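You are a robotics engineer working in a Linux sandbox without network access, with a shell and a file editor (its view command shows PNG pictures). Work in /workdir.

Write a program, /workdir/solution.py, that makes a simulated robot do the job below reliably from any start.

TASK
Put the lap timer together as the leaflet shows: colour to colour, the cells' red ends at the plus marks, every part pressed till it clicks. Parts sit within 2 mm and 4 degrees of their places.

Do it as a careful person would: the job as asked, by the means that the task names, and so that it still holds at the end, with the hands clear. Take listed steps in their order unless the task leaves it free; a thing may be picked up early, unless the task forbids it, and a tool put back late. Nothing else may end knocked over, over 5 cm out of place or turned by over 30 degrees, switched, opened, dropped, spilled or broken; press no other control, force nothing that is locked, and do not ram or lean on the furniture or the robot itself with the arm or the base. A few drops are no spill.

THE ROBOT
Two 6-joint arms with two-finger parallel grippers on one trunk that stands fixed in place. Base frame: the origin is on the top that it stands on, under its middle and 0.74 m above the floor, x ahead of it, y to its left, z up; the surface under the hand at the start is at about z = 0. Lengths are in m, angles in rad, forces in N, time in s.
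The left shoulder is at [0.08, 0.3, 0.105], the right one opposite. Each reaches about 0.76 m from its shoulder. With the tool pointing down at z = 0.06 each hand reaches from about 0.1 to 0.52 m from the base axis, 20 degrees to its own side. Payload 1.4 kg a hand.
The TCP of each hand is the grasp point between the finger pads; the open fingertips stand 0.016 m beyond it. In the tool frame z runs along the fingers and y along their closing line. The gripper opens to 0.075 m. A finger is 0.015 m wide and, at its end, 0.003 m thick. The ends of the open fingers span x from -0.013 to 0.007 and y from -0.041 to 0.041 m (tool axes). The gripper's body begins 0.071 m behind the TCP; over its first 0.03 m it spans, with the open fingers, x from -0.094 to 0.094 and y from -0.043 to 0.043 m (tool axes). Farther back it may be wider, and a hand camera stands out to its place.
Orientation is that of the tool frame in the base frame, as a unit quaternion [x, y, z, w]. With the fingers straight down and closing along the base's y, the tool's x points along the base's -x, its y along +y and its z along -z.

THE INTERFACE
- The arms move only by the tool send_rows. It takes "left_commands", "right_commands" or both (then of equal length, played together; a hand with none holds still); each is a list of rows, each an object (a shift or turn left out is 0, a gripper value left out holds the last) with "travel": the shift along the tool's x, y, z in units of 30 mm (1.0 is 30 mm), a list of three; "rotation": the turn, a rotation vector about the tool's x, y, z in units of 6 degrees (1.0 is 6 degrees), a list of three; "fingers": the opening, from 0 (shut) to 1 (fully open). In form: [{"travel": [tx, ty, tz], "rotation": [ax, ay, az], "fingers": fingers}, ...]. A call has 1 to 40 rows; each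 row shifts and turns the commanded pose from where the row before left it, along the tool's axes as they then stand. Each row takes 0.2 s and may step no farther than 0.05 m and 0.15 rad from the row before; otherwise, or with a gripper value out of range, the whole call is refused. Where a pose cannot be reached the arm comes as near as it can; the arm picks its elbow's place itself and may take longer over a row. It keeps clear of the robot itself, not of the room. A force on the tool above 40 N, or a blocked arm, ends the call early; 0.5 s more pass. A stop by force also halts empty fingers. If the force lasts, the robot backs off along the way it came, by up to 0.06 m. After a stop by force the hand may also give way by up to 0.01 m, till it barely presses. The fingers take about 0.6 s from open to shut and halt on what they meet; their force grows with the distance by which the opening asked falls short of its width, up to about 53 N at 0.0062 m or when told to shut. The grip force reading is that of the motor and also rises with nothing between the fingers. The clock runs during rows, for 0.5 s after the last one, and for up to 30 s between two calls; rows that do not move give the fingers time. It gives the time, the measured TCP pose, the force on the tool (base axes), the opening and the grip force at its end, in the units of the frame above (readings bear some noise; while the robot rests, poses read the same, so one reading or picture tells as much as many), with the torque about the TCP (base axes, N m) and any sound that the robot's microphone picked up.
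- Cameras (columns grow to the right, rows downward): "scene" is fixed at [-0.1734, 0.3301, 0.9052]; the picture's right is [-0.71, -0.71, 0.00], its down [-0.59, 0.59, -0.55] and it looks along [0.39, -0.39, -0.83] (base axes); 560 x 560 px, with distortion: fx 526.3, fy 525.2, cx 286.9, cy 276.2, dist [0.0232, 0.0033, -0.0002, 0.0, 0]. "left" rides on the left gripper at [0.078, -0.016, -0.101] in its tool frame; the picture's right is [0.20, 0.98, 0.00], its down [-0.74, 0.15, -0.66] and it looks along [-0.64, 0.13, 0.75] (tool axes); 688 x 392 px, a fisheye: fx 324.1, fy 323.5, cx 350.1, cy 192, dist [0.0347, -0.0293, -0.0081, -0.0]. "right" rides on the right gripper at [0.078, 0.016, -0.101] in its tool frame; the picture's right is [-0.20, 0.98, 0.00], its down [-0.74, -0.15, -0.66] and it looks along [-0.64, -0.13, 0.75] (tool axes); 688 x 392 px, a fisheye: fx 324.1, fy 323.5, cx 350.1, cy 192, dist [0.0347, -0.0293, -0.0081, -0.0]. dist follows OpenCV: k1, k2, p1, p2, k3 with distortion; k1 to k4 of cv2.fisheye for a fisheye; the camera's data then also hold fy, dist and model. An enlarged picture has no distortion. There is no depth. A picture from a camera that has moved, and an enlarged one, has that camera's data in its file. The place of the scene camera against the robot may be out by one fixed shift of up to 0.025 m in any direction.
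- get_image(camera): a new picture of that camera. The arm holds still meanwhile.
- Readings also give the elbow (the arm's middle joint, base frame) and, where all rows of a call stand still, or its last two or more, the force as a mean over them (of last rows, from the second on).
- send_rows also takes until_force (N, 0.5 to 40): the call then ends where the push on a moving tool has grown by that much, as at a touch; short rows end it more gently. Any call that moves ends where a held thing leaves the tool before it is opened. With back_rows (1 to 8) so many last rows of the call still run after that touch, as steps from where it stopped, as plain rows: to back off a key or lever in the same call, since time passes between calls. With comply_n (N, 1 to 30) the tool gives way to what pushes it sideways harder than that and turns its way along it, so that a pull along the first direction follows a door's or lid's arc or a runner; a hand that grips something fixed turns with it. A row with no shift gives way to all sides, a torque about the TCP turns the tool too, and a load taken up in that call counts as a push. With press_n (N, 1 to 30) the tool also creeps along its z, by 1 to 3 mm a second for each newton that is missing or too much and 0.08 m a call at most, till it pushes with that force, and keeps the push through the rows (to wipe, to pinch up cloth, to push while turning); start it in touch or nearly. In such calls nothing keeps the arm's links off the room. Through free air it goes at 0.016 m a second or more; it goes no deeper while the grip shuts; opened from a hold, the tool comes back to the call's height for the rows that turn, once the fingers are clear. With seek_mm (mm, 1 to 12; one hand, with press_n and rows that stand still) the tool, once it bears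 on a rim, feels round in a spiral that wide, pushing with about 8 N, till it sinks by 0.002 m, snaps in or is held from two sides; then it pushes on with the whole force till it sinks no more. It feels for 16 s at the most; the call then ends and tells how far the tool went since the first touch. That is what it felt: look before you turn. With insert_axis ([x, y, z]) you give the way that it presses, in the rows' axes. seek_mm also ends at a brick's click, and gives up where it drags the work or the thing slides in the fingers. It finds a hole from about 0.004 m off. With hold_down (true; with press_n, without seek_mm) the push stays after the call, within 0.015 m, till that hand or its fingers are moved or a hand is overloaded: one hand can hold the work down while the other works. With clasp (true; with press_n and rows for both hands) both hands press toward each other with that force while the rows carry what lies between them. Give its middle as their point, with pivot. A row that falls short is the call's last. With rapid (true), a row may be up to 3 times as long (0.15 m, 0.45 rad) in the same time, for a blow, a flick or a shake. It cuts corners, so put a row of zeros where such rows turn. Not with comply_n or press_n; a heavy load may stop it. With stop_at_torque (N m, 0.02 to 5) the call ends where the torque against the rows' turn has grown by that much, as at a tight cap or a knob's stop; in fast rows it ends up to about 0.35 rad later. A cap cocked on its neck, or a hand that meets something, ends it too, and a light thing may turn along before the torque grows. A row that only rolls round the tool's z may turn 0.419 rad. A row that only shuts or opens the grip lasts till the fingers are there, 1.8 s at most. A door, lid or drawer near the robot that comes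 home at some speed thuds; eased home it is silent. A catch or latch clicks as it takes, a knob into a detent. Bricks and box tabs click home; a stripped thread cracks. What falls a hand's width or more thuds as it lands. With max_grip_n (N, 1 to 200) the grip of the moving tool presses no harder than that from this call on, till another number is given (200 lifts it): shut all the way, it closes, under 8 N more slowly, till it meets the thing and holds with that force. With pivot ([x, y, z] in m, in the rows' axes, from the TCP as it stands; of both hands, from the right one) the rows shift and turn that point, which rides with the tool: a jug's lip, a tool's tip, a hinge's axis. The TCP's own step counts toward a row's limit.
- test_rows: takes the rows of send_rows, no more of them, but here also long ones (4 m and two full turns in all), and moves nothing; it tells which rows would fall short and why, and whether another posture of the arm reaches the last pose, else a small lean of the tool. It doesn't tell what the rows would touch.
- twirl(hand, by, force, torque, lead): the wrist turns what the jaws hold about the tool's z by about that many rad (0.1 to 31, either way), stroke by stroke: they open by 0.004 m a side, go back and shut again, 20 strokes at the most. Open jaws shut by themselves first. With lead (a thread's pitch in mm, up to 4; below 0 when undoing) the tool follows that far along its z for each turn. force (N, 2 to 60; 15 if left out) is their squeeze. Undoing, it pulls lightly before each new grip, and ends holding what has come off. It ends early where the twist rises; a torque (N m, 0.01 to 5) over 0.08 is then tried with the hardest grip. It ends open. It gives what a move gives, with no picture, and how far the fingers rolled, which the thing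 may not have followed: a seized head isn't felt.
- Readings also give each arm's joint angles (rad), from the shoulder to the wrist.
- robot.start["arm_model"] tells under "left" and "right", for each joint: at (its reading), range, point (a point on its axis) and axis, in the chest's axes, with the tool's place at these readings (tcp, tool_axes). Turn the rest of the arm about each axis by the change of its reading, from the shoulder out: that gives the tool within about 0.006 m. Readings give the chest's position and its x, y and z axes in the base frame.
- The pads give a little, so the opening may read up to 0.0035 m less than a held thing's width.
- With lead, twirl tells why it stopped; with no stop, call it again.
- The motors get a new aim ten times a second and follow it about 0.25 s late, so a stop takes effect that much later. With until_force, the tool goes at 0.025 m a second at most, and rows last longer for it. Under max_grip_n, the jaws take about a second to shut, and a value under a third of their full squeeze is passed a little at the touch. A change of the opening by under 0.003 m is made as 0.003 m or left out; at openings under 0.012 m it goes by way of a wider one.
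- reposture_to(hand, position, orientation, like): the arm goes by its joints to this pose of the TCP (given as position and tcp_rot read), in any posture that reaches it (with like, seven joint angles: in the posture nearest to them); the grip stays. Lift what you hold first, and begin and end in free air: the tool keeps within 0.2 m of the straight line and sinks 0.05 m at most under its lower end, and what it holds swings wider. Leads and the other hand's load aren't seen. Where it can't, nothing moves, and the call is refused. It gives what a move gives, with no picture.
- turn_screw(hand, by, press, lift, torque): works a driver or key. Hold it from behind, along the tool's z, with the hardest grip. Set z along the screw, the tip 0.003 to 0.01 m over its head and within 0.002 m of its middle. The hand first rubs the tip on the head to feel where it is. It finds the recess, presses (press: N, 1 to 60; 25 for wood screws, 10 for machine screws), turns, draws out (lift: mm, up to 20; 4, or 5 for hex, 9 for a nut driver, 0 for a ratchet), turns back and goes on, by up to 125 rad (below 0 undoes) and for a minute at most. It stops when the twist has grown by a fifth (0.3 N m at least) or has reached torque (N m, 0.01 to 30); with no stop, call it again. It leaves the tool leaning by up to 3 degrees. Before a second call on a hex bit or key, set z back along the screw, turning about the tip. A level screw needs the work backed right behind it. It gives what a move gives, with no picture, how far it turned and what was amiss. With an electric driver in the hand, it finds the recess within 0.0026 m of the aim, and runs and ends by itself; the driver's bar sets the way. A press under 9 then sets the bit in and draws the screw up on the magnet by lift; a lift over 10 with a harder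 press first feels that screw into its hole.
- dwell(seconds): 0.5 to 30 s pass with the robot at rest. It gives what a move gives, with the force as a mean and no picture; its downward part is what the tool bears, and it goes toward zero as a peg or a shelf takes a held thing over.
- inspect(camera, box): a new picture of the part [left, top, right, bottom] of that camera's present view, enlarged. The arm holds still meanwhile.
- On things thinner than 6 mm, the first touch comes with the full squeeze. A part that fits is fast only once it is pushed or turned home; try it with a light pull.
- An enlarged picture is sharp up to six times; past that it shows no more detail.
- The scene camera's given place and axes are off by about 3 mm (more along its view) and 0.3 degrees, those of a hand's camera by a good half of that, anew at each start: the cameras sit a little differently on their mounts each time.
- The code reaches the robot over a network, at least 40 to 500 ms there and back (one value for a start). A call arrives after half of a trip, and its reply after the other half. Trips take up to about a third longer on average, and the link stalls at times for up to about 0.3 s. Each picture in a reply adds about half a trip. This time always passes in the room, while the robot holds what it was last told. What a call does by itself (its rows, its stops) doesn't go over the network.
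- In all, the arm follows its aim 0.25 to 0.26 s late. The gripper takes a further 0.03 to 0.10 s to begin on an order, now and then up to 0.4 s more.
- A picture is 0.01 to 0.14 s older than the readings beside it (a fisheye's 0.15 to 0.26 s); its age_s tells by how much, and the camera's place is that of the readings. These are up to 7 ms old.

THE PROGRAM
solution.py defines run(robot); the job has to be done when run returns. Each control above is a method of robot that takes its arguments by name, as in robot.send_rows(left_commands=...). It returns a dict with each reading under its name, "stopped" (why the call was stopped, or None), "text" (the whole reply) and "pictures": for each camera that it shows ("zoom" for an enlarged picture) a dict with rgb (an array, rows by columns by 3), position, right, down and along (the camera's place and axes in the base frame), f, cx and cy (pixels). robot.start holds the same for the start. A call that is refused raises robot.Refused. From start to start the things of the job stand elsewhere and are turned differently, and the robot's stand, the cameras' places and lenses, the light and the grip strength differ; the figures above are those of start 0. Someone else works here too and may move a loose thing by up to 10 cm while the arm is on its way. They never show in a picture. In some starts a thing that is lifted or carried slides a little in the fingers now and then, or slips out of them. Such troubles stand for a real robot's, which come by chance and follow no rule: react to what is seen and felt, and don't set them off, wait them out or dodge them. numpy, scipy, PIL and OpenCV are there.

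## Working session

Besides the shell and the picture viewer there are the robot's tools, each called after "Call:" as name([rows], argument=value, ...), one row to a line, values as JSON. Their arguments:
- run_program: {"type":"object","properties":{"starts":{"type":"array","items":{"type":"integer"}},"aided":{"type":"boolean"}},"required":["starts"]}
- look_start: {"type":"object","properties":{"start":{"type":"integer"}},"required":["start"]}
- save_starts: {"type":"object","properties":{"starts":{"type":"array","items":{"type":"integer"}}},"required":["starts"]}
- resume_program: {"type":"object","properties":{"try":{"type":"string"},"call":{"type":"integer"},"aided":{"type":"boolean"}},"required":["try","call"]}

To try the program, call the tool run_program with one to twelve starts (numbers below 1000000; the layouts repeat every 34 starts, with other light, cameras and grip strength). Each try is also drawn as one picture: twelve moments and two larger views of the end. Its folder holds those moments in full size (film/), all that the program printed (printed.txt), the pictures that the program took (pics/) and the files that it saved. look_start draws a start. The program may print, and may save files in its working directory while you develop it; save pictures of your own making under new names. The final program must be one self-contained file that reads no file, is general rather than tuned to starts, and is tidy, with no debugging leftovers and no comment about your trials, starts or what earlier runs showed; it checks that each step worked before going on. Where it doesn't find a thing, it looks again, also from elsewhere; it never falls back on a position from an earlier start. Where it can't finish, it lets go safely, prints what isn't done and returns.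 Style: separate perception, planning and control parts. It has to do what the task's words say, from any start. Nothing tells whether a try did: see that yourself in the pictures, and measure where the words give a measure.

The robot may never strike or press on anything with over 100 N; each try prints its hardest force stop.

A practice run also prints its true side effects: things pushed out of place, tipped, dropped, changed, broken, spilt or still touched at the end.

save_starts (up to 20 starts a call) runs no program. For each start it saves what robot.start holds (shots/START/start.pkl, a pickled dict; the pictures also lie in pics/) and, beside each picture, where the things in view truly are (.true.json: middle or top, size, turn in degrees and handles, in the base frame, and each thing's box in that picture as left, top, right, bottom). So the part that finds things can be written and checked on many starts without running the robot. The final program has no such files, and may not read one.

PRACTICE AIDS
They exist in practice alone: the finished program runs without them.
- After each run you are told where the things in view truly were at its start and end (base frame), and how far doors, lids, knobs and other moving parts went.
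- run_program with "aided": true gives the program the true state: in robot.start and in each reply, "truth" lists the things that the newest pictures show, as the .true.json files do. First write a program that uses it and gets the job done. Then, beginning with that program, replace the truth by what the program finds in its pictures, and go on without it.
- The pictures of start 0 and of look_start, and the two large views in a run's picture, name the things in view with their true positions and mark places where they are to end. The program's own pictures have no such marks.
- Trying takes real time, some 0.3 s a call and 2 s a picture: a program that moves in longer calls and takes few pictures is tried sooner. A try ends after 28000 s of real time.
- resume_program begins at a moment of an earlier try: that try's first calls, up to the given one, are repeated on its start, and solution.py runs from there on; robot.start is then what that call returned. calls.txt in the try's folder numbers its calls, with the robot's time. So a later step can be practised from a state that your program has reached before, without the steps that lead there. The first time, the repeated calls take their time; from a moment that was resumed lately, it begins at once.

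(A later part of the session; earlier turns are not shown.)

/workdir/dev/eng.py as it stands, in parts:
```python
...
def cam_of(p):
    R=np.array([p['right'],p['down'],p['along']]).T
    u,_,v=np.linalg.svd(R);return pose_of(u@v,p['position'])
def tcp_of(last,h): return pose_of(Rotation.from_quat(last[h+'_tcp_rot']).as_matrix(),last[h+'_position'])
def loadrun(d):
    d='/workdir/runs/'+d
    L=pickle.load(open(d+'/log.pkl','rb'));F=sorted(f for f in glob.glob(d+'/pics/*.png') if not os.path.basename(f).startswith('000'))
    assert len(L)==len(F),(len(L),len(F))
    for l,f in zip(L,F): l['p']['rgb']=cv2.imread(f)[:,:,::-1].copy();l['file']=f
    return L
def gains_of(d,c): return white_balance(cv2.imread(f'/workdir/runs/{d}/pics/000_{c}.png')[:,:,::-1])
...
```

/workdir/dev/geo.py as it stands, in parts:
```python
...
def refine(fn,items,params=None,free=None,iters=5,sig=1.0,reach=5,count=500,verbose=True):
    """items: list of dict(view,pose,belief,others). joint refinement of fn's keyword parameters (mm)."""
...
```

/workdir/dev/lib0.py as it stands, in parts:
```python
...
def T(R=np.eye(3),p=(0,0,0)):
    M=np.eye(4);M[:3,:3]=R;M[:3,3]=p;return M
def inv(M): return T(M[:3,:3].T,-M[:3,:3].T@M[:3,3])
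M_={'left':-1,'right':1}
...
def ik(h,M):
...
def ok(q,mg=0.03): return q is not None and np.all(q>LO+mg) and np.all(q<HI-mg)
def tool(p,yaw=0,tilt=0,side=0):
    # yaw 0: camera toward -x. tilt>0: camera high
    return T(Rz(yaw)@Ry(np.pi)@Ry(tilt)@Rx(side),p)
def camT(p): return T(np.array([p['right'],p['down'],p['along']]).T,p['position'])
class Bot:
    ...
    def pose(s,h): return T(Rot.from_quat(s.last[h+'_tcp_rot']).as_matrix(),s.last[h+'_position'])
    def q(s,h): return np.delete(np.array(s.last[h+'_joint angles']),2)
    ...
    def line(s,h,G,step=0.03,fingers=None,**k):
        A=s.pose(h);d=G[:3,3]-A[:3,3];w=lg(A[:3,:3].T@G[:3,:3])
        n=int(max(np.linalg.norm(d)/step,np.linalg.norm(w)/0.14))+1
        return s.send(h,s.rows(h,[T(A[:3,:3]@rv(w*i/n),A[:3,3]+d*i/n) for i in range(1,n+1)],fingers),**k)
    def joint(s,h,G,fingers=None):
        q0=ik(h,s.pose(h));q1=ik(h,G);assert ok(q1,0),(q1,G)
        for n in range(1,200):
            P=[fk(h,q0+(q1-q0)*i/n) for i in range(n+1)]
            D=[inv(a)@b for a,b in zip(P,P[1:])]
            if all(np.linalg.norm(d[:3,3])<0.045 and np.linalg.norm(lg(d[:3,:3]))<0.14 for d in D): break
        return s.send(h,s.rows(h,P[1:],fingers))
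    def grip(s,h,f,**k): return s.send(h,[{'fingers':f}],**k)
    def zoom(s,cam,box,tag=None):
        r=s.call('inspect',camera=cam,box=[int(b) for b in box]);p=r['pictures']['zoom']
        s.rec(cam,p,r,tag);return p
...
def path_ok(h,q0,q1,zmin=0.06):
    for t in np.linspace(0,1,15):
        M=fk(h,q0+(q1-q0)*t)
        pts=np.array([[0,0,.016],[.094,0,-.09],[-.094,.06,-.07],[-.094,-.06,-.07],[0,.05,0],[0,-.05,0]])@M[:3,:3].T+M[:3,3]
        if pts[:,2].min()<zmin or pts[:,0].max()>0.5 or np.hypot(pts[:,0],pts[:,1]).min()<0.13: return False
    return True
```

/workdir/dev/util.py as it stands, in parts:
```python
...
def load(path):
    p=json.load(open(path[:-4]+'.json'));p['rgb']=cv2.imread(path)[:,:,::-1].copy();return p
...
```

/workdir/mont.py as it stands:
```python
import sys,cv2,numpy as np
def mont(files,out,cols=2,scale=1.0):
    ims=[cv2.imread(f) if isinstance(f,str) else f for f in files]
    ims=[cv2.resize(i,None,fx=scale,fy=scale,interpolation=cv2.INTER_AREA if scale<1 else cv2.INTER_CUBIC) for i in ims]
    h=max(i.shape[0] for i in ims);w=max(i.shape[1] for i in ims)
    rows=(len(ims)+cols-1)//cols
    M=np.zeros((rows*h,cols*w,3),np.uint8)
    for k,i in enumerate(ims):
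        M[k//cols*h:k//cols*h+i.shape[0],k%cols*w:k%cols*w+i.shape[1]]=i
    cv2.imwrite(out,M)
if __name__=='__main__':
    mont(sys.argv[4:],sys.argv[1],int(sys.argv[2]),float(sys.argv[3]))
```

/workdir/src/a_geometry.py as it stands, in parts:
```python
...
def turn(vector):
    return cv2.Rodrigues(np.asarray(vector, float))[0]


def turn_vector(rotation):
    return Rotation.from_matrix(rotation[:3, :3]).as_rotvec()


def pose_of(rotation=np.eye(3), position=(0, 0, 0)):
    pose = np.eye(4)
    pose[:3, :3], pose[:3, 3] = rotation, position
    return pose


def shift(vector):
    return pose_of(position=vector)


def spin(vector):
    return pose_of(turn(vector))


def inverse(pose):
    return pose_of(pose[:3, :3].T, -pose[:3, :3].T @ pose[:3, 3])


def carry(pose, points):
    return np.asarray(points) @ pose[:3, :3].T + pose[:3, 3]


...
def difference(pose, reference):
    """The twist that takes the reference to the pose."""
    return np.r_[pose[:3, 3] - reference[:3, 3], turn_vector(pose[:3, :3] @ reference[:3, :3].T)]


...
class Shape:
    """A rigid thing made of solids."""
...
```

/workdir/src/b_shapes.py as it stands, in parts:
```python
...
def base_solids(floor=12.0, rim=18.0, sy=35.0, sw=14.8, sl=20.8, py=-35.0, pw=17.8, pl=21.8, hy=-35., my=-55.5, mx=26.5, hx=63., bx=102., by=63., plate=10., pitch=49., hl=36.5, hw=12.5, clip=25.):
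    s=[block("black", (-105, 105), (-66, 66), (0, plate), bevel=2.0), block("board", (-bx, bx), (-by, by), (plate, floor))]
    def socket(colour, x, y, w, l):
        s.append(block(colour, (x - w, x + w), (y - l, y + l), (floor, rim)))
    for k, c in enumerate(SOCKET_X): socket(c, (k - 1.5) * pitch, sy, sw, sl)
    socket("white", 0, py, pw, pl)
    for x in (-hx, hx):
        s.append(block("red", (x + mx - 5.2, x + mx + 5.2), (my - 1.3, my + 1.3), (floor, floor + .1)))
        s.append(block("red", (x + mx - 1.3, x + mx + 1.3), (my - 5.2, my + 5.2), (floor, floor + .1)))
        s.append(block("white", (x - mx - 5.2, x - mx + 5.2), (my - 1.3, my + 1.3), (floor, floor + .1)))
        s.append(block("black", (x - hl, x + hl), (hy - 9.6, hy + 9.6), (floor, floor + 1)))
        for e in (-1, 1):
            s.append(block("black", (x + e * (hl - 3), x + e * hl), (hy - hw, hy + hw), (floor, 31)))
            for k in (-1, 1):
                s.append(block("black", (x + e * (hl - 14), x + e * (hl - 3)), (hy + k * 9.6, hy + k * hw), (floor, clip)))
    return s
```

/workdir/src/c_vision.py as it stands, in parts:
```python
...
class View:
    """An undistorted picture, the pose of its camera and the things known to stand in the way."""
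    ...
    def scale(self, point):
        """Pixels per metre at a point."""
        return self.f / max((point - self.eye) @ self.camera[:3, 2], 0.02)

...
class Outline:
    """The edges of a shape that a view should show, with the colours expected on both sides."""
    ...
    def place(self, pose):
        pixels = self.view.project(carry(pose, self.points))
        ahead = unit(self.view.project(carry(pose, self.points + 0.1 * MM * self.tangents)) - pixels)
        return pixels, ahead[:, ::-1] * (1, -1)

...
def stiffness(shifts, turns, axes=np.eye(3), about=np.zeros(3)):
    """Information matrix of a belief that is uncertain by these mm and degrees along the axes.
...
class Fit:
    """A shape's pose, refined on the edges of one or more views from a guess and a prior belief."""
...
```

View /workdir/v/a.png

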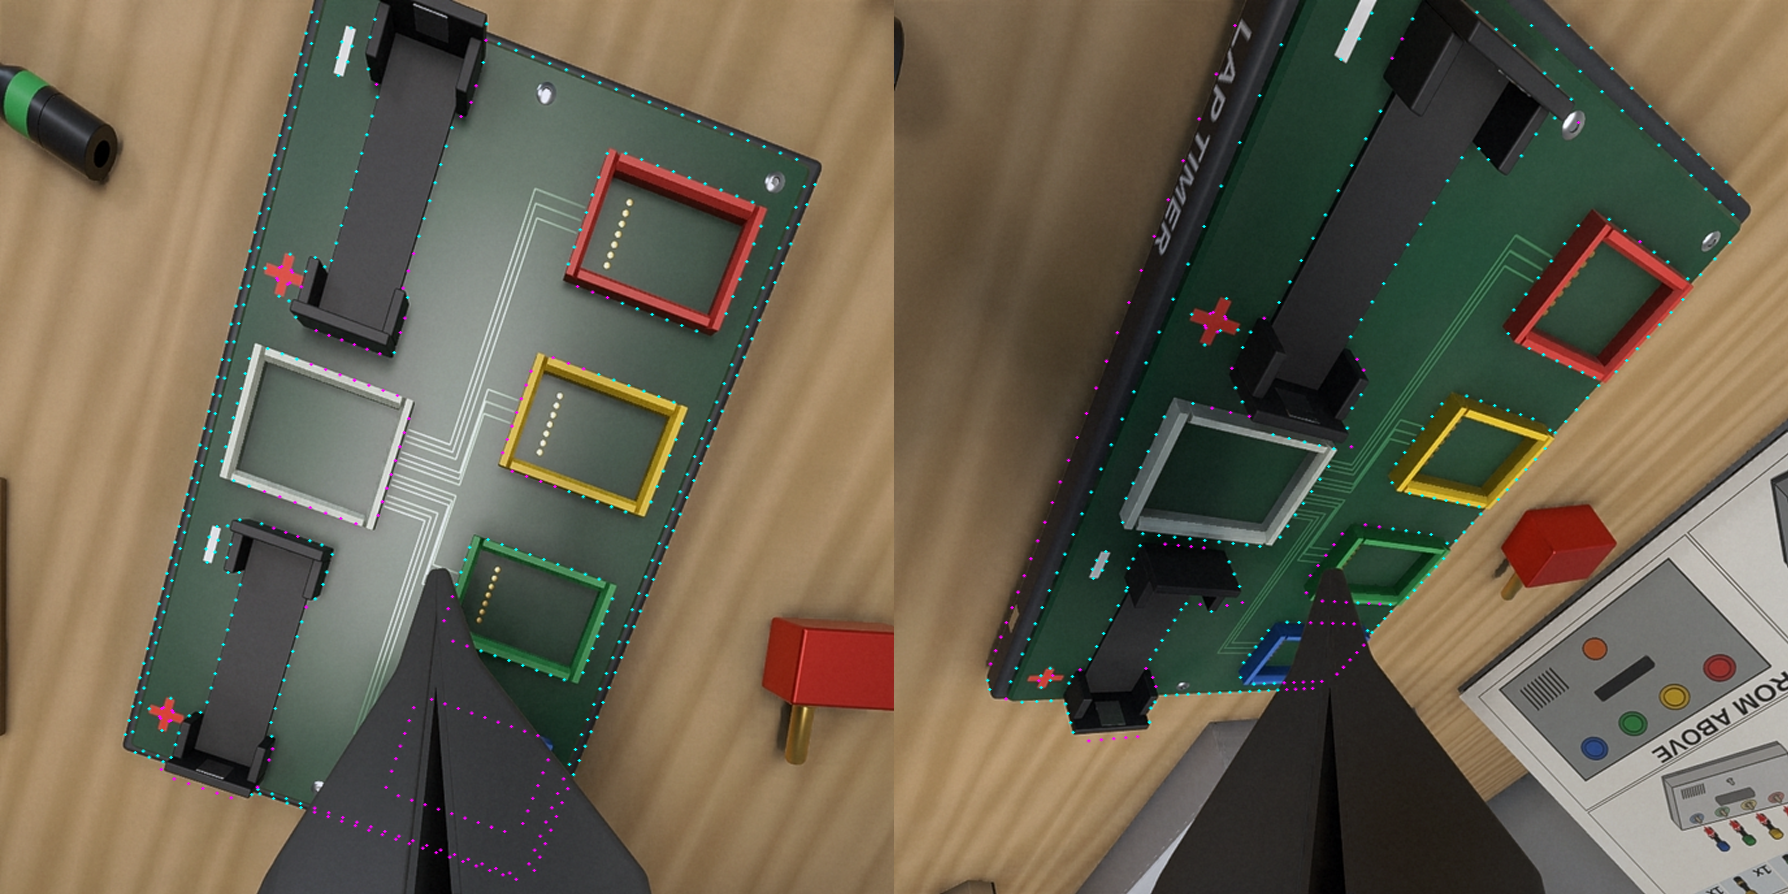

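```bash
cd /workdir/dev; cat >> ../src/c_vision.py <<'E'


VIVID = ("red", "orange", "yellow", "green", "blue", "purple")


def slide_onto(view, shape, pose, reach, others=(), choices=2):
    """Poses, shifted across the line of sight by up to `reach` pixels, at which the colours agree best."""
    outline = Outline(view, shape, pose, others, count=400)
    if len(outline.points) < 10:
        return [pose]
    pixels, normals = outline.place(pose)
    cell, span = 4, int(reach / 4) + 1
    score = np.zeros((2 * span + 1, 2 * span + 1), np.float32)
    for colour in VIVID:
        side = (outline.colours == COLOUR_INDEX[colour]) @ np.array([-1, 1])
        if np.count_nonzero(side) < 3:
            continue
        mask = cv2.GaussianBlur(cv2.resize(view.mask(colour), None, fx=1 / cell, fy=1 / cell,
                                           interpolation=cv2.INTER_AREA), (0, 0), 1.2)
        template = np.zeros(mask.shape, np.float32)
        for sign, distance in ((1, 3), (-1, -9)):
            spots = ((pixels + side[:, None] * distance * normals)[side != 0] / cell).astype(int)
            np.add.at(template, tuple(np.clip(spots, 0, np.array(mask.shape[::-1]) - 1).T[::-1]), sign)
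        score += cv2.matchTemplate(np.pad(mask, span), template, cv2.TM_CCORR)
    offsets = (np.indices(score.shape)[::-1] - span) * cell
    score *= np.exp(-0.3 * np.sum(offsets ** 2, 0) / reach ** 2)
    middle = carry(pose, outline.points.mean(0))
    poses = []
    for _ in range(choices):
        row, column = np.unravel_index(score.argmax(), score.shape)
        if score[row, column] <= 0:
            break
        poses.append(shift(view.camera[:3, :2] @ offsets[:, row, column] / view.scale(middle)) @ pose)
        score[max(row - 5, 0):row + 6, max(column - 5, 0):column + 6] = 0
    return poses or [pose]
E
sed -i 's/^def base_solids.*/def base_solids(floor=13.6, rim=19.6, sy=34.0, sw=14.4, sl=20.4, py=-34.0, pw=17.4, pl=21.4, hy=-34., my=-54., mx=26., hx=62., bx=101.5, by=62.5, plate=12., pitch=48., hl=36., hw=12.2, clip=24.6, end=31.4, bev=2.0):/; s/(floor, 31)/(floor, end)/; s/bevel=2.0/bevel=bev/' ../src/b_shapes.py
cat > f2.py <<'E'
from geo import *
B=Shape(base_solids());items=[]
for d,c in(('007_start9',(.3,.03)),('007_start2',(.3,.03)),('007_start12',(.3,-.07)),('007_start19',(.3,.03))):
    M=pose_of(turn(-90*DEG*Z),(*c,0))
    for l in loadrun(d):
        v=View(l['p'],cam_of(l['p']),gains_of(d,l['cam']))
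        f=max((Fit([v],B,g,stiffness(20,5),reach=30,count=200) for g in slide_onto(v,B,M,140)),key=lambda f:f.quality)
        f=Fit([v],B,f.pose,stiffness(20,5),reach=12,count=200)
        v._blurred={}
        items.append(dict(views=[v],pose=f.pose,belief=stiffness(30,10),d=d,l=l,M=M,q=f.quality));del l['p']['rgb']
print(np.round([I['q'] for I in items],2))
P=refine(base_solids,[I for I in items if I['q']>.45][::2],iters=5,free='floor rim sy sw sl py pw pl hy my mx hx bx by plate hl hw clip end'.split())
out=[]
for I in items:
    v=I['views'][0];f=Fit([v],B,I['pose'],stiffness(30,10),reach=5,count=400);v._blurred={}
    out.append(dict(d=I['d'],l=I['l'],q=f.quality,cam=I['M']@inverse(f.pose)@v.camera,read=v.camera,M=I['M'],pose=f.pose,info=f.information))
pickle.dump(out,open('cal.pkl','wb'))
E
python3 f2.py
cat > f3.py <<'E'
from eng import *
import lib0
O=pickle.load(open('cal.pkl','rb'));U=np.r_[[MM]*3,[DEG]*3]
for d in ('007_start9','007_start2'):
  for h in('left','right'):
    print(d,h)
    for o in O:
        if o['d']==d and o['l']['cam']==h:
            tcp=tcp_of(o['l']['last'],h);q=np.delete(o['l']['last'][h+'_joint angles'],2)
            true=o['cam']@inverse(o['read'])@tcp
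            print('%.2f'%o['q'],q.round(2),(difference(true,tcp)/U).round(1),(lib0.ik(h,true)-lib0.ik(h,tcp))/DEG//.1/10)
E
python3 f3.py
```

```text
[0.8  0.63 0.56 0.61 0.74 0.69 0.61 0.68 0.59 0.69 0.79 0.56 0.7  0.69 0.69 0.63 0.63 0.66 0.68 0.64 0.73 0.69 0.67 0.68 0.67 0.51 0.59 0.63 0.64 0.69 0.61
 0.63 0.5  0.71 0.76 0.67 0.66 0.6  0.64 0.68 0.73 0.58 0.66 0.65 0.75 0.62 0.69 0.64 0.69 0.7  0.84 0.73 0.74 0.7  0.7  0.63 0.77 0.58 0.8  0.74 0.44 0.58
 0.78 0.55 0.64 0.67 0.62 0.72 0.61 0.58 0.62 0.58 0.78 0.46 0.43 0.62 0.61 0.72 0.48 0.69 0.45 0.7  0.81 0.6  0.63 0.65 0.66 0.63 0.59 0.64 0.54 0.75 0.59
 0.68 0.69 0.66]
0 q 0.656 step 1.51
1 q 0.693 step 1.21
2 q 0.707 step 0.76
3 q 0.712 step 0.25
4 q 0.710 step 0.09
floor=12.84(0.12), rim=19.09(0.13), sy=34.18(0.03), sw=14.44(0.02), sl=20.46(0.03), py=-34.18(0.05), pw=17.10(0.06), pl=21.27(0.04), hy=-33.93(0.03), my=-54.23(0.04), mx=26.03(0.04), hx=62.07(0.03), bx=101.44(0.04), by=62.41(0.03), plate=9.67(0.14), hl=36.08(0.03), hw=12.25(0.03), clip=23.66(0.15), end=27.58(0.14)
007_start9 left
0.77 [ 0.83 -0.07  1.97  0.93  1.47 -1.44] [-5.6 -7.7  7.3 -3.1 -1.1  1.9] [ 1.5 -2.3  1.1 -2.4 -0.2  3.6]
0.62 [0.43 0.31 1.64 1.22 1.07 1.33] [-2.4 -4.   2.4 -1.8 -2.9  1.7] [ 0.5 -3.8  4.4 -5.3 -0.5  2.5]
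0.54 [ 0.31 -0.19  2.    1.04  0.96  1.6 ] [-4.4  1.6  5.6 -2.3 -3.   1.7] [-0.4 -4.7  3.8 -4.  -0.8  2.1]
0.62 [ 0.71  0.12  1.79  1.    1.37 -0.08] [-3.8 -8.5  2.8 -2.9 -1.9  1.9] [ 1.  -2.9  2.9 -4.2 -0.2  3.1]
0.71 [ 1.01  0.14  1.53  1.37  1.77 -1.49] [-7.8 -9.9  2.8 -3.7 -0.9  2.1] [ 1.7 -1.3  0.8 -2.4 -0.7  4. ]
0.69 [ 0.73  0.23  1.52  1.29  1.4  -0.05] [ -4.4 -10.2   1.   -2.8  -1.7   1.7] [ 1.2 -2.6  2.8 -4.1 -0.5  3. ]
0.58 [0.42 0.38 1.52 1.32 1.05 1.  ] [-2.5 -2.1  1.3 -2.1 -3.4  2.1] [ 0.1 -4.8  5.8 -6.4 -0.6  2.5]
0.66 [ 0.92 -0.11  1.89  1.05  1.64 -0.43] [ -6.7 -10.8   4.2  -4.   -0.6   1.7] [ 1.4 -2.   1.1 -2.6 -0.8  3.6]
0.59 [0.37 0.46 1.41 1.46 0.98 0.98] [-1.8 -1.5 -1.7 -1.6 -3.   1.9] [-0.1 -4.2  5.7 -6.3 -0.8  2.1]
0.68 [ 0.86 -0.03  1.98  0.91  1.49 -1.78] [-5.7 -8.6  6.9 -3.1 -0.9  1.9] [ 1.6 -1.9  1.  -2.4 -0.2  3.7]
0.76 [ 0.81 -0.17  1.84  1.17  1.55 -1.13] [-7.6 -9.   6.9 -3.  -1.7  1.8] [ 2.5 -2.3  0.9 -2.1  0.7  4.2]
0.56 [1.1  0.5  1.31 1.41 1.94 0.32] [ -9.3 -13.7  -3.4  -4.3  -1.1   2. ] [ 1.4 -1.6  2.  -3.6 -1.1  3.6]
007_start9 right
0.63 [0.66 0.23 1.64 1.06 1.2  1.19] [ 1.   1.7 -4.4 -1.8 -0.6 -0.5] [ 0.8  0.6 -0.6  0.1  1.9  1. ]
0.66 [0.56 0.35 1.7  0.99 1.05 1.62] [ 2.1  0.7 -4.7 -1.8 -0.3 -0.4] [ 0.4  0.7 -0.8  0.3  1.7  0.8]
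0.61 [ 0.7  -0.05  2.15  0.56  1.29  1.8 ] [ 1.8  1.4 -3.1 -1.4 -0.5 -0.9] [ 0.8  0.5 -0.6  0.2  1.9  0.9]
0.61 [ 0.96 -0.09  1.76  1.11  1.54  0.18] [-0.1  0.2 -3.4 -0.8 -1.  -0.6] [ 0.8 -0.1  0.7 -0.7  1.7  0.9]
0.61 [ 0.92 -0.02  1.88  0.86  1.54  0.79] [-1.9  2.3 -3.2 -1.4 -1.2 -0.7] [ 1.6  0.4 -0.1  0.   2.5  1.4]
0.63 [ 0.69  0.17  1.64  1.11  1.19 -0.63] [ 0.4 -1.  -2.9 -1.4 -0.3 -0.4] [ 0.4  0.4 -0.1  0.   1.4  0.6]
0.65 [ 1.04  0.1   1.69  1.05  1.68 -0.31] [-0.5  0.3 -1.8 -1.  -0.7 -0.5] [ 0.7  0.5 -0.1  0.1  1.4  0.8]
0.63 [0.72 0.41 1.25 1.39 1.27 1.3 ] [-2.   2.8 -4.3 -1.5 -1.6 -0.1] [ 1.3 -0.4  0.6 -1.   2.3  1.3]
0.69 [1.18 0.33 1.62 1.09 2.07 1.99] [ 0.7  2.4 -3.1 -0.7 -1.8 -0.2] [ 0.9  0.8 -0.2 -0.3  2.   1. ]
0.66 [ 0.77  0.13  1.74  0.97  1.28 -0.41] [-0.8 -0.2 -2.9 -1.  -0.4 -0.5] [ 0.5  0.1  0.3 -0.3  1.2  0.7]
0.66 [1.05 0.21 1.37 1.38 1.66 0.11] [-0.3  1.7 -1.6 -1.1 -0.9 -0.6] [ 0.8  0.8 -0.6  0.4  1.6  1.1]
0.67 [0.71 0.15 1.66 1.07 1.23 0.22] [-0.8  0.3 -5.3 -1.4 -1.5 -0.5] [ 1.1 -0.5  1.2 -1.4  2.4  1.1]
007_start2 left
0.65 [ 0.82 -0.06  1.97  0.93  1.47 -1.45] [  5.8  22.6 -14.9   4.2   5.3   1.8] [-4.4  3.8 -1.9  4.9 -1.4 -2.3]
0.51 [0.43 0.31 1.65 1.22 1.07 1.34] [ 8.8 10.5 -3.9  3.   6.5  2.1] [-2.2  5.5 -6.   7.5  0.1 -0.1]
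0.56 [ 0.32 -0.19  2.    1.04  0.96  1.6 ] [  7.2   9.6 -11.    1.2   7.    1.8] [-2.8  5.  -2.5  5.  -1.2 -1. ]
0.61 [ 0.7   0.12  1.79  1.    1.36 -0.08] [ 3.  18.3 -8.3  4.   5.4  2. ] [-3.2  4.1 -2.9  5.6 -0.6 -1.1]
0.62 [ 1.    0.14  1.52  1.38  1.77 -1.5 ] [ 10.7  22.2 -10.    5.    4.1   2. ] [-4.1  3.2 -2.   4.7 -0.7 -2.2]
0.68 [ 0.73  0.22  1.52  1.29  1.4  -0.05] [ 3.  17.5 -4.1  4.6  4.4  2.3] [-2.5  3.6 -3.   5.6  0.6 -0.3]
0.60 [0.43 0.37 1.53 1.32 1.05 1.01] [ 6.7 10.1 -1.8  2.4  6.1  1.8] [-2.2  4.9 -5.2  6.9 -0.2 -0.4]
0.60 [ 0.92 -0.12  1.9   1.04  1.63 -0.42] [  6.5  23.3 -12.1   4.    4.6   1.9] [-4.9  2.6 -0.4  3.5 -1.7 -2.6]
0.49 [0.37 0.45 1.41 1.43 0.99 0.98] [ 9.4  8.3 -1.2  2.4  6.6  1.8] [-1.9  6.  -7.1  8.   0.  -0.1]
0.70 [ 0.86 -0.04  1.98  0.91  1.49 -1.79] [  7.1  23.2 -16.5   4.3   5.    2. ] [-4.4  3.7 -1.7  4.6 -1.2 -2.1]
0.73 [ 0.8  -0.18  1.85  1.16  1.55 -1.13] [  3.7  20.8 -12.    4.1   4.7   2.1] [-4.1  3.1 -1.1  4.2 -0.9 -1.9]
0.65 [1.11 0.5  1.31 1.42 1.94 0.32] [12.8 23.7 -2.4  4.6  2.8  2.1] [-3.8  1.8 -0.8  3.6 -0.1 -1.8]
007_start2 right
0.61 [0.66 0.24 1.63 1.06 1.2  1.19] [-1.1  6.5  3.1  0.3 -2.1 -0.3] [ 1.3 -1.1  0.5 -1.9  1.3  1.5]
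0.58 [0.57 0.35 1.7  1.   1.05 1.63] [-2.2  4.5  2.5  0.6 -3.  -0.2] [ 1.1 -2.4  2.3 -3.6  1.3  1.3]
0.57 [ 0.7  -0.05  2.16  0.55  1.28  1.8 ] [-3.7  5.2  7.7  0.9 -2.  -0.4] [ 1.7 -2.   0.8 -1.5  1.5  1.5]
0.66 [ 0.96 -0.1   1.77  1.1   1.54  0.18] [-8.4 10.1  5.1  1.  -2.5 -0.6] [ 3.6 -1.1  0.1 -1.4  3.   3.4]
0.70 [ 0.92 -0.02  1.88  0.86  1.55  0.8 ] [-8.8  9.8  5.5  1.1 -2.6 -0.4] [ 3.3 -1.6  0.7 -1.7  2.9  2.7]
0.55 [ 0.69  0.16  1.66  1.1   1.19 -0.63] [-3.9  7.   3.7 -0.1 -3.2 -0.1] [ 2.4 -2.1  1.5 -2.6  2.6  2.1]
0.65 [ 1.04  0.09  1.7   1.05  1.68 -0.31] [-7.4  9.6  3.9  1.3 -2.1 -0.4] [ 2.6 -0.8  0.3 -1.4  2.1  2.6]
0.63 [0.72 0.41 1.26 1.39 1.28 1.3 ] [-4.1  7.9  2.3  0.8 -3.3 -0.2] [ 1.9 -2.4  2.4 -3.6  1.9  2. ]
0.72 [1.18 0.33 1.62 1.09 2.07 1.99] [-10.9  14.    2.3   1.8  -2.4   0.2] [ 3.   0.1 -0.1 -1.2  1.9  3. ]
0.58 [ 0.76  0.12  1.75  0.96  1.27 -0.41] [-3.9  6.6  3.6  0.7 -2.4 -0.3] [ 1.9 -1.9  1.4 -2.4  1.8  1.7]
0.68 [1.04 0.21 1.38 1.38 1.65 0.1 ] [-8.8 12.5  2.9  1.2 -2.2 -0.2] [ 3.  -0.3 -0.3 -1.3  1.9  2.9]
0.62 [0.72 0.15 1.67 1.07 1.23 0.23] [-4.5  7.4  2.4  0.5 -2.8 -0.2] [ 2.2 -2.   1.5 -2.7  2.1  1.9]
```

```bash
cd /workdir/dev; cat > f4.py <<'E'
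from eng import *
import lib0
from scipy.optimize import least_squares
O=pickle.load(open('cal.pkl','rb'));U=np.r_[[MM]*3,[DEG]*3]
def links(h,q):
    m=lib0.M_[h];F=[shift([.06,-m*.3,0])]
    F.append(F[-1]@spin(m*q[0]*Z)@shift([.02,0,.105]))
    F.append(F[-1]@spin(q[1]*Y)@shift([0,0,.264]))
    F.append(F[-1]@spin((q[2]-.2403)*Y)@shift([0,0,.2522]))
    F.append(F[-1]@spin((q[3]+.2403)*Y)@shift([0,0,.0739]))
    F.append(F[-1]@spin(m*(q[4]-np.pi/2)*X))
    F.append(F[-1]@spin(m*q[5]*Z)@shift([.044,0,.1664]))
    return F
def cols(h,q,p):
    F=links(h,q);C={}
    for i,f in enumerate(F):
        for k in range(3):
            a=f[:3,k];C[f't{i}{"xyz"[k]}']=np.r_[a,0,0,0]*MM;C[f'r{i}{"xyz"[k]}']=np.r_[np.cross(a,p-f[:3,3]),a]*DEG
    # gravity torques
    com=[(F[1][:3,3]+F[2][:3,3])/2,(F[2][:3,3]+F[3][:3,3])/2,F[4][:3,3],carry(F[6],[-.044,0,-.1])];ms=[1.2,1.,.6,.6]
    for j,(i,k,st) in enumerate([(1,1,0),(2,1,1),(3,1,2),(4,0,3)]):
        a=F[i][:3,k];tau=sum(np.cross(c-F[i][:3,3],-9.8*mm*Z)@a for c,mm in zip(com[st:],ms[st:]))
        C[f'g{j}']=np.r_[np.cross(a,p-F[i][:3,3]),a]*DEG*tau/[6,3,.5,.5][j]
    return C
J=['r0z','r1y','r2y','r3y','r4x','r5z'];CAM=['t6x','t6y','t6z','r6x','r6y','r6z'];BT=['r0x','r0y'];BP=['t0x','t0y','t0z'];G=['g0','g1','g2','g3']
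sig=lambda n:{'t6':1.5,'r6':.2}.get(n[:2],3 if n[0]=='r' else 1 if n[0]=='g' else 8)
for name,names in [('J',J+CAM),('J+BT',J+CAM+BT),('J+BT+BP',J+CAM+BT+BP),('J+G',J+CAM+G),('J+BT+BP+G',J+CAM+BT+BP+G),('all',None)]:
  print(name)
  for d in ('007_start9','007_start2','007_start12','007_start19'):
    for h in('left','right'):
        A=[];b=[]
        for o in O:
            if o['d']==d and o['l']['cam']==h:
                q=lib0.ik(h,tcp_of(o['l']['last'],h));p=o['M'][:3,3]
                # error twist of the camera, expressed at the base centre
                E=o['M']@inverse(o['pose']);e=np.r_[carry(E,p)-p,turn_vector(E)]
                C=cols(h,q,p);N=names or list(C)
                A.append(np.array([C[n] for n in N]).T);b.append(e)
        A=np.array(A)/U[:,None];b=np.array(b)/U;w=1/np.r_[[.7]*3,[.3]*3]
        AA=(A*w[:,None]).reshape(-1,len(N));bb=(b*w).ravel()
        x=np.linalg.solve(AA.T@AA+np.diag([1/sig(n)**2 for n in N]),AA.T@bb);r=b-A@x
        print('  ',d[4:],h[0],r.std(0).round(2),' '.join('%s%.1f'%(n+':',v) for n,v in zip(N,x) if n not in CAM) if name in('J+BT+BP','J') else '')
E
python3 f4.py
```

```text
J
   start9 l [1.28 1.15 2.69 0.38 0.47 0.17] r0z:-1.2 r1y:-2.2 r2y:3.7 r3y:-5.2 r4x:0.5 r5z:-3.0
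   start9 r [0.79 0.55 0.64 0.17 0.37 0.09] r0z:0.5 r1y:0.6 r2y:0.0 r3y:-0.3 r4x:1.5 r5z:0.6
   start2 l [2.21 1.64 2.58 0.61 0.45 0.15] r0z:3.3 r1y:3.3 r2y:-3.4 r3y:6.5 r4x:0.6 r5z:0.9
   start2 r [1.42 0.75 1.19 0.46 0.4  0.17] r0z:1.7 r1y:-0.7 r2y:2.0 r3y:-3.7 r4x:1.2 r5z:1.5
   start12 l [0.81 0.56 0.62 0.25 0.38 0.14] r0z:0.8 r1y:0.2 r2y:1.1 r3y:-0.4 r4x:0.9 r5z:-0.5
   start12 r [0.89 1.18 1.3  0.3  0.36 0.17] r0z:-1.9 r1y:1.1 r2y:-0.5 r3y:2.0 r4x:-1.3 r5z:-0.4
   start19 l [0.74 0.47 1.98 0.28 0.26 0.19] r0z:-0.7 r1y:-1.3 r2y:2.8 r3y:-3.4 r4x:0.2 r5z:-2.0
   start19 r [0.68 0.7  1.23 0.16 0.3  0.13] r0z:-0.2 r1y:1.7 r2y:-1.0 r3y:1.5 r4x:1.3 r5z:-2.9
J+BT
   start9 l [1.25 1.1  1.99 0.35 0.68 0.25] 
   start9 r [0.73 0.48 0.54 0.16 0.37 0.09] 
   start2 l [2.2  1.42 1.68 0.57 0.72 0.14] 
   start2 r [1.01 0.73 0.97 0.22 0.42 0.15] 
   start12 l [0.68 0.65 0.49 0.21 0.36 0.13] 
   start12 r [0.85 1.19 1.13 0.3  0.4  0.17] 
   start19 l [0.71 0.49 1.36 0.28 0.4  0.25] 
   start19 r [0.69 0.65 0.87 0.18 0.32 0.13] 
J+BT+BP
   start9 l [0.56 0.56 0.7  0.25 0.31 0.16] r0z:0.7 r1y:-0.2 r2y:-0.4 r3y:-3.6 r4x:0.6 r5z:-1.3 r0x:0.2 r0y:0.4 t0x:-18.6 t0y:1.1 t0z:-0.0
   start9 r [0.68 0.46 0.55 0.17 0.36 0.09] r0z:0.7 r1y:0.2 r2y:-0.1 r3y:-0.0 r4x:1.1 r5z:0.9 r0x:-0.7 r0y:-0.4 t0x:2.0 t0y:-1.8 t0z:-1.4
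   start2 l [0.75 0.71 0.6  0.34 0.29 0.13] r0z:0.5 r1y:0.4 r2y:0.1 r3y:5.8 r4x:0.7 r5z:-1.7 r0x:0.2 r0y:-0.3 t0x:23.6 t0y:2.4 t0z:-5.7
   start2 r [0.69 0.52 0.51 0.19 0.37 0.15] r0z:0.5 r1y:0.7 r2y:-0.5 r3y:-2.8 r4x:0.5 r5z:0.7 r0x:-0.8 r0y:-0.8 t0x:-10.3 t0y:-3.2 t0z:0.6
   start12 l [0.65 0.68 0.43 0.18 0.34 0.13] r0z:0.8 r1y:0.0 r2y:0.6 r3y:-0.0 r4x:1.3 r5z:-0.7 r0x:0.7 r0y:-0.4 t0x:0.2 t0y:1.8 t0z:-2.1
   start12 r [0.54 0.59 0.43 0.28 0.3  0.18] r0z:-0.8 r1y:0.6 r2y:-0.5 r3y:3.0 r4x:-1.8 r5z:0.8 r0x:-0.4 r0y:-0.8 t0x:10.4 t0y:-2.1 t0z:-8.0
   start19 l [0.72 0.56 0.69 0.24 0.25 0.2 ] r0z:-0.3 r1y:0.3 r2y:0.2 r3y:-2.3 r4x:0.3 r5z:-1.8 r0x:0.0 r0y:-0.5 t0x:-6.3 t0y:4.2 t0z:-1.8
   start19 r [0.64 0.52 0.5  0.17 0.23 0.14] r0z:0.1 r1y:0.1 r2y:0.1 r3y:1.6 r4x:0.8 r5z:-2.3 r0x:-0.9 r0y:-0.4 t0x:7.6 t0y:1.4 t0z:-2.9
J+G
   start9 l [0.65 0.96 1.03 0.51 0.42 0.16] 
   start9 r [0.73 0.56 0.63 0.18 0.36 0.1 ] 
   start2 l [0.63 0.99 0.98 0.74 0.38 0.17] 
   start2 r [0.93 0.67 0.88 0.61 0.37 0.16] 
   start12 l [0.78 0.4  0.48 0.22 0.36 0.15] 
   start12 r [0.63 0.88 0.75 0.33 0.31 0.17] 
   start19 l [0.67 0.55 0.87 0.33 0.29 0.18] 
   start19 r [0.66 0.57 0.75 0.19 0.25 0.13] 
J+BT+BP+G
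   start9 l [0.49 0.53 0.66 0.25 0.28 0.15] 
   start9 r [0.66 0.47 0.55 0.17 0.36 0.09] 
   start2 l [0.42 0.44 0.46 0.35 0.28 0.12] 
   start2 r [0.57 0.43 0.52 0.2  0.33 0.15] 
   start12 l [0.66 0.48 0.29 0.17 0.33 0.13] 
   start12 r [0.48 0.57 0.37 0.25 0.26 0.19] 
   start19 l [0.55 0.51 0.55 0.25 0.22 0.2 ] 
   start19 r [0.65 0.5  0.51 0.16 0.21 0.14] 
all
   start9 l [0.53 0.49 0.53 0.23 0.23 0.12] 
   start9 r [0.59 0.4  0.46 0.17 0.35 0.09] 
   start2 l [0.39 0.41 0.35 0.32 0.27 0.11] 
   start2 r [0.55 0.4  0.39 0.17 0.34 0.11] 
   start12 l [0.49 0.45 0.31 0.16 0.31 0.13] 
   start12 r [0.39 0.48 0.4  0.25 0.23 0.14] 
   start19 l [0.41 0.34 0.36 0.23 0.17 0.12] 
   start19 r [0.62 0.36 0.43 0.16 0.2  0.13] 
```

```bash
cd /workdir; cat > solution.py <<'E'
import sys;sys.path.insert(0,'/workdir/dev')
from lib0 import *
def run(robot):
    b=Bot(robot);sc=robot.start['pictures']['scene'];S=camT(sc)
    def px(X):
        Y=(np.asarray(X)-S[:3,3])@S[:3,:3];return Y[:2]/Y[2]*sc['f']+[sc['cx'],sc['cy']]
    h='left';home=b.pose(h)
    if sc['position'][2]<.5:
        p=np.array([.3,.47,.12])
        for f in (1,0.):
          for mode in range(3):
            mid=p+[0,0,.08];d=mid-S[:3,3];d/=np.linalg.norm(d)
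            up=np.array([0,0,-1.]);z=up-d*(up@d);z/=np.linalg.norm(z)
            best=None
            for x in ([np.cross(d,z),-np.cross(d,z)],[-d],[d])[mode]:
                G=T(np.array([x,np.cross(z,x),z]).T,p)
                if ok(ik(h,G)): best=G;break
            if best is None: print('no',mode);continue
            b.joint(h,best,fingers=f);b.line(h,best)
            for c,w in (([-.02,0,-.07],.14),([-.015,0,-.025],.065)):
                X=best[:3,:3]@c+p;u=px(X);r=w/np.linalg.norm(X-S[:3,3])*sc['f']
                b.zoom('scene',[u[0]-r,u[1]-r,u[0]+r,u[1]+r],('grip',f,mode))
        b.joint(h,home)
        return
    rng=np.random.default_rng(1)
    b.grip('left',0);b.grip('right',0)
    seen={}
    for t in robot.start['truth']:
        kind=t['name'].split()[-1]
        if kind in('base','leaflet') or seen.get(kind,0)>={'receiver':2,'aerial':2}.get(kind,1): continue
        c=np.array(t['centre']);h='left' if c[1]>0 else 'right'
        C=inv(b.pose(h))@camT(b.log[-1]['p']) if 0 else T(np.array([[-.2023*M_[h],-.7386,-.6431],[.9793,-.153*M_[h],-.1325*M_[h]],[0,-.6566,.7544]]),[.078,.016*M_[h],-.101])
        n=0;big=kind in('lid','block');used=[]
        for it in range(1500):
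            G=tool([0,0,0],rng.uniform(-np.pi,np.pi),rng.uniform(-.5,.7),rng.uniform(-.5,.5))
            W=G@C;d=rng.uniform(.18,.24)+(.05 if big else 0)
            dirn=W[:3,:3]@np.array([0,-.45,1.]);dirn/=np.linalg.norm(dirn)
            if dirn[2]>-.5 or any(dirn@u>.85 for u in used): continue
            G[:3,3]=c-dirn*d-W[:3,3]
            q=ik(h,G)
            if not ok(q,.12) or not path_ok(h,b.q(h),q,.055) or not path_ok(h,q,ik(h,tool([.3,-.3*M_[h],.1])),.055): continue
            b.joint(h,G);used.append(dirn);r=150 if big else 75
            b.zoom(h,[350-r,max(0,55-r*.6),350+r,55+r*.6],t)
            n+=1
            if n==(6 if kind in('lid','module') else 4 if kind!='rest' and kind!='block' else 2): break
        if n: seen[kind]=seen.get(kind,0)+1
        b.joint(h,tool([.3,-.3*M_[h],.1]))
E
```

```text
(no output)
```

Call:
run_program(starts=[15,9,23,12], aided=true)

```text
start 15: the program crashed; ended at 3 s after 3 calls; force stops 0; side effects: none; picture: runs/008_start15/film.png
truly, at the start (base frame, m): red receiver middle [0.164, 0.229, 0.011], turned -41.0 degrees; yellow receiver middle [0.471, 0.325, 0.011], turned 83.0 degrees; green receiver middle [0.304, 0.45, 0.011], turned -17.0 degrees; blue receiver middle [0.467, 0.369, 0.011], turned -129.0 degrees; purple cell middle [0.116, -0.092, 0.009], turned 180.0 degrees; purple cell middle [0.268, -0.153, 0.009], turned -35.0 degrees; grey timer lid middle [0.466, -0.149, 0.024], turned 14.0 degrees; red stub aerial middle [0.421, 0.35, 0.008], turned -11.0 degrees; yellow stub aerial middle [0.466, 0.276, 0.008], turned 127.0 degrees; green stub aerial middle [0.211, 0.301, 0.008], turned 74.0 degrees; blue stub aerial middle [0.326, 0.551, 0.008], turned 113.0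 degrees; orange menu knob middle [0.255, -0.189, 0.008], turned 135.0 degrees; peg block middle [0.38, 0.385, 0.011], turned -90.0 degrees; timer base middle [0.3, 0.13, 0.016], turned -90.0 degrees; leaflet middle [0.609, 0.17, 0.133], turned -90.0 degrees; cell rest middle [0.27, -0.053, 0.004], turned -101.0 degrees
truly, at the end (base frame, m): red receiver middle [0.164, 0.229, 0.011], turned -41.0 degrees; yellow receiver middle [0.471, 0.325, 0.011], turned 83.0 degrees; green receiver middle [0.304, 0.45, 0.011], turned -17.0 degrees; blue receiver middle [0.467, 0.369, 0.011], turned -129.0 degrees; purple cell middle [0.116, -0.092, 0.009], turned 180.0 degrees; purple cell middle [0.268, -0.153, 0.009], turned -35.0 degrees; grey timer lid middle [0.466, -0.149, 0.024], turned 14.0 degrees; red stub aerial middle [0.421, 0.35, 0.008], turned -11.0 degrees; yellow stub aerial middle [0.466, 0.276, 0.008], turned 127.0 degrees; green stub aerial middle [0.211, 0.301, 0.008], turned 74.0 degrees; blue stub aerial middle [0.326, 0.551, 0.008], turned 113.0 degrees; orange menu knob middle [0.255, -0.189, 0.008], turned 135.0 degrees; peg block middle [0.38, 0.385, 0.011], turned -90.0 degrees; cell rest middle [0.27, -0.053, 0.004], turned -101.0 degrees; timer base middle [0.3, 0.13, 0.016], turned -90.0 degrees; leaflet middle [0.609, 0.17, 0.133], turned -90.0 degrees
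Traceback (most recent call last):
  File "solution.py", line 22, in run
    b.zoom('scene',[u[0]-r,u[1]-r,u[0]+r,u[1]+r],('grip',f,mode))
    ~~~~~~^^^^^^^^^^^^^^^^^^^^^^^^^^^^^^^^^^^^^^^^^^^^^^^^^^^^^^^
  File "/workdir/dev/lib0.py", line 70, in zoom
    r=s.call('inspect',camera=cam,box=[int(b) for b in box]);p=r['pictures']['zoom']
  File "/workdir/dev/lib0.py", line 39, in call
    r=getattr(s.r,name)(**k);s.n+=1
Refused: -2 is not a number from 0 to 560

start 9: the program ran to its end; ended at 150 s after 73 calls; force stops 0; side effects: none; picture: runs/008_start9/film.png
truly, at the start (base frame, m): red receiver middle [0.428, 0.011, 0.011], turned -83.0 degrees; yellow receiver middle [0.209, 0.431, 0.011], turned 2.0 degrees; green receiver middle [0.302, 0.355, 0.011], turned -138.0 degrees; blue receiver middle [0.272, 0.231, 0.011], turned -121.0 degrees; purple cell middle [0.17, -0.218, 0.009], turned -17.0 degrees; purple cell middle [0.166, -0.053, 0.013], turned -79.0 degrees; processor module middle [0.252, -0.277, 0.014], turned 142.0 degrees; grey timer lid middle [0.403, -0.225, 0.024], turned -90.0 degrees; red stub aerial middle [0.292, 0.426, 0.008], turned -162.0 degrees; yellow stub aerial middle [0.327, 0.436, 0.008], turned -162.0 degrees; green stub aerial middle [0.157, 0.088, 0.008], turned -95.0 degrees; blue stub aerial middle [0.368, 0.492, 0.008], turned -69.0 degrees; orange menu knob middle [0.436, -0.395, 0.008], turned 155.0 degrees; peg block middle [0.38, 0.285, 0.011], turned -90.0 degrees; leaflet middle [0.601, 0.099, 0.133], turned -95.0 degrees; timer base middle [0.3, 0.03, 0.016], turned -90.0 degrees
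truly, at the end (base frame, m): red receiver middle [0.428, 0.011, 0.011], turned -83.0 degrees; yellow receiver middle [0.209, 0.431, 0.011], turned 2.0 degrees; green receiver middle [0.302, 0.355, 0.011], turned -138.0 degrees; blue receiver middle [0.272, 0.231, 0.011], turned -121.0 degrees; purple cell middle [0.17, -0.218, 0.009], turned -17.0 degrees; purple cell middle [0.166, -0.053, 0.013], turned -79.0 degrees; processor module middle [0.252, -0.277, 0.014], turned 142.0 degrees; grey timer lid middle [0.403, -0.225, 0.024], turned -90.0 degrees; red stub aerial middle [0.292, 0.426, 0.008], turned -162.0 degrees; yellow stub aerial middle [0.327, 0.436, 0.008], turned -162.0 degrees; green stub aerial middle [0.157, 0.088, 0.008], turned -95.0 degrees; blue stub aerial middle [0.368, 0.492, 0.008], turned -69.0 degrees; orange menu knob middle [0.436, -0.395, 0.008], turned 155.0 degrees; peg block middle [0.38, 0.285, 0.011], turned -90.0 degrees; timer base middle [0.3, 0.03, 0.016], turned -90.0 degrees; cell rest middle [0.141, -0.058, 0.004], turned -79.0 degrees
STOP None ["left hand out of reach, approached as far as the arm can: row 13 (row 13: the arm would meet the robot's body; short by 0.012 m and 0.122 rad)"]
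STOP None ["right hand out of reach, approached as far as the arm can: row 9 (row 9: the arm would meet the robot's body; short by 0.005 m and 0.017 rad)"]
STOP None ["right hand out of reach, approached as far as the arm can: row 1 (row 1: the arm would meet the robot's body; short by 0.02 m and 0.122 rad)"]
STOP None ["right hand out of reach, approached as far as the arm can: row 12 (row 12: the arm would meet the robot's body; short by 0.004 m and 0.105 rad)"]

start 23: the program ran to its end; ended at 166 s after 80 calls; force stops 0; side effects: none; picture: runs/008_start23/film.png
truly, at the start (base frame, m): red receiver middle [0.254, 0.487, 0.011], turned -74.0 degrees; yellow receiver middle [0.466, 0.12, 0.011], turned -116.0 degrees; green receiver middle [0.474, 0.213, 0.011], turned -110.0 degrees; blue receiver middle [0.299, 0.178, 0.011], turned -143.0 degrees; purple cell middle [0.191, -0.334, 0.009], turned -35.0 degrees; purple cell middle [0.179, -0.157, 0.013], turned -80.0 degrees; processor module middle [0.274, -0.187, 0.014], turned 4.0 degrees; grey timer lid middle [0.428, -0.215, 0.024], turned -91.0 degrees; red stub aerial middle [0.206, 0.153, 0.008], turned -120.0 degrees; yellow stub aerial middle [0.191, 0.4, 0.008], turned -23.0 degrees; green stub aerial middle [0.433, 0.161, 0.008], turned 135.0 degrees; blue stub aerial middle [0.417, -0.013, 0.008], turned -176.0 degrees; orange menu knob middle [0.256, -0.358, 0.008], turned -116.0 degrees; peg block middle [0.387, 0.273, 0.011], turned -96.0 degrees; cell rest middle [0.162, -0.15, 0.004], turned -126.0 degrees; timer base middle [0.3, 0.03, 0.016], turned -90.0 degrees
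truly, at the end (base frame, m): red receiver middle [0.254, 0.487, 0.011], turned -74.0 degrees; yellow receiver middle [0.466, 0.12, 0.011], turned -116.0 degrees; green receiver middle [0.474, 0.213, 0.011], turned -110.0 degrees; blue receiver middle [0.299, 0.178, 0.011], turned -143.0 degrees; purple cell middle [0.191, -0.334, 0.009], turned -35.0 degrees; purple cell middle [0.179, -0.157, 0.013], turned -80.0 degrees; processor module middle [0.274, -0.187, 0.014], turned 4.0 degrees; grey timer lid middle [0.428, -0.215, 0.024], turned -91.0 degrees; red stub aerial middle [0.206, 0.153, 0.008], turned -120.0 degrees; yellow stub aerial middle [0.191, 0.4, 0.008], turned -23.0 degrees; green stub aerial middle [0.433, 0.161, 0.008], turned 135.0 degrees; blue stub aerial middle [0.417, -0.013, 0.008], turned -176.0 degrees; orange menu knob middle [0.256, -0.358, 0.008], turned -116.0 degrees; peg block middle [0.387, 0.273, 0.011], turned -96.0 degrees; cell rest middle [0.162, -0.15, 0.004], turned -126.0 degrees; timer base middle [0.3, 0.03, 0.016], turned -90.0 degrees
STOP None ["right hand out of reach, approached as far as the arm can: row 2 (row 2: the arm would meet the robot's body; short by 0.001 m and 0.052 rad)"]
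STOP None ["left hand out of reach, approached as far as the arm can: row 7 (row 7: the arm would meet the robot's body; short by 0.001 m and 0.052 rad)"]
STOP None ["left hand out of reach, approached as far as the arm can: row 1 (row 1: the arm would meet the robot's body; short by 0.01 m and 0.14 rad)"]
STOP None ["left hand out of reach, approached as far as the arm can: row 1 (row 1: the arm would meet the robot's body; short by 0.006 m and 0.14 rad)"]
STOP None ["right hand out of reach, approached as far as the arm can: row 8 (row 8: the arm would meet the robot's body; short by 0.002 m and 0.087 rad)"]
STOP None ["right hand out of reach, approached as far as the arm can: row 10 (row 10: the arm would meet the robot's body; short by 0.001 m and 0.122 rad)"]

start 12: the program ran to its end; ended at 162 s after 84 calls; force stops 0; side effects: none; picture: runs/008_start12/film.png
truly, at the start (base frame, m): red receiver middle [0.153, 0.117, 0.011], turned -147.0 degrees; yellow receiver middle [0.297, 0.272, 0.011], turned -13.0 degrees; green receiver middle [0.45, 0.124, 0.011], turned -26.0 degrees; blue receiver middle [0.424, -0.08, 0.011], turned -97.0 degrees; purple cell middle [0.139, -0.149, 0.009], turned -17.0 degrees; purple cell middle [0.296, -0.256, 0.013], turned -77.0 degrees; processor module middle [0.156, -0.018, 0.014], turned 106.0 degrees; grey timer lid middle [0.489, -0.419, 0.024], turned 57.0 degrees; red stub aerial middle [0.264, 0.091, 0.008], turned 86.0 degrees; yellow stub aerial middle [0.313, 0.238, 0.008], turned -170.0 degrees; green stub aerial middle [0.396, 0.044, 0.008], turned 68.0 degrees; blue stub aerial middle [0.156, 0.078, 0.008], turned 131.0 degrees; orange menu knob middle [0.257, -0.341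, 0.008], turned -70.0 degrees; peg block middle [0.384, 0.197, 0.011], turned -88.0 degrees; cell rest middle [0.272, -0.261, 0.004], turned -77.0 degrees; timer base middle [0.3, -0.07, 0.016], turned -90.0 degrees
truly, at the end (base frame, m): red receiver middle [0.153, 0.117, 0.011], turned -147.0 degrees; yellow receiver middle [0.25, 0.345, 0.011], turned -82.0 degrees; green receiver middle [0.45, 0.124, 0.011], turned -26.0 degrees; blue receiver middle [0.424, -0.08, 0.011], turned -97.0 degrees; purple cell middle [0.139, -0.149, 0.009], turned -17.0 degrees; purple cell middle [0.296, -0.256, 0.013], turned -77.0 degrees; processor module middle [0.156, -0.018, 0.014], turned 106.0 degrees; grey timer lid middle [0.489, -0.419, 0.024], turned 57.0 degrees; red stub aerial middle [0.264, 0.091, 0.008], turned 86.0 degrees; yellow stub aerial middle [0.313, 0.238, 0.008], turned -170.0 degrees; green stub aerial middle [0.396, 0.044, 0.008], turned 68.0 degrees; blue stub aerial middle [0.156, 0.078, 0.008], turned 131.0 degrees; orange menu knob middle [0.257, -0.341, 0.008], turned -70.0 degrees; cell rest middle [0.272, -0.261, 0.004], turned -77.0 degrees; peg block middle [0.384, 0.197, 0.011], turned -88.0 degrees; timer base middle [0.3, -0.07, 0.016], turned -90.0 degrees
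STOP None ["left hand out of reach, approached as far as the arm can: row 11 (row 11: the arm would meet the robot's body; short by 0.002 m and 0.122 rad)"]
STOP None ["right hand out of reach, approached as far as the arm can: row 7 (row 7: the arm would meet the robot's body; short by 0.008 m and 0.122 rad)"]
STOP None ["right hand out of reach, approached as far as the arm can: row 9 (row 9: the arm would meet the robot's body; short by 0.004 m and 0.122 rad)"]
STOP None ["right hand out of reach, approached as far as the arm can: row 14 (row 14: the arm would meet the robot's body; short by 0.003 m and 0.14 rad)"]
```

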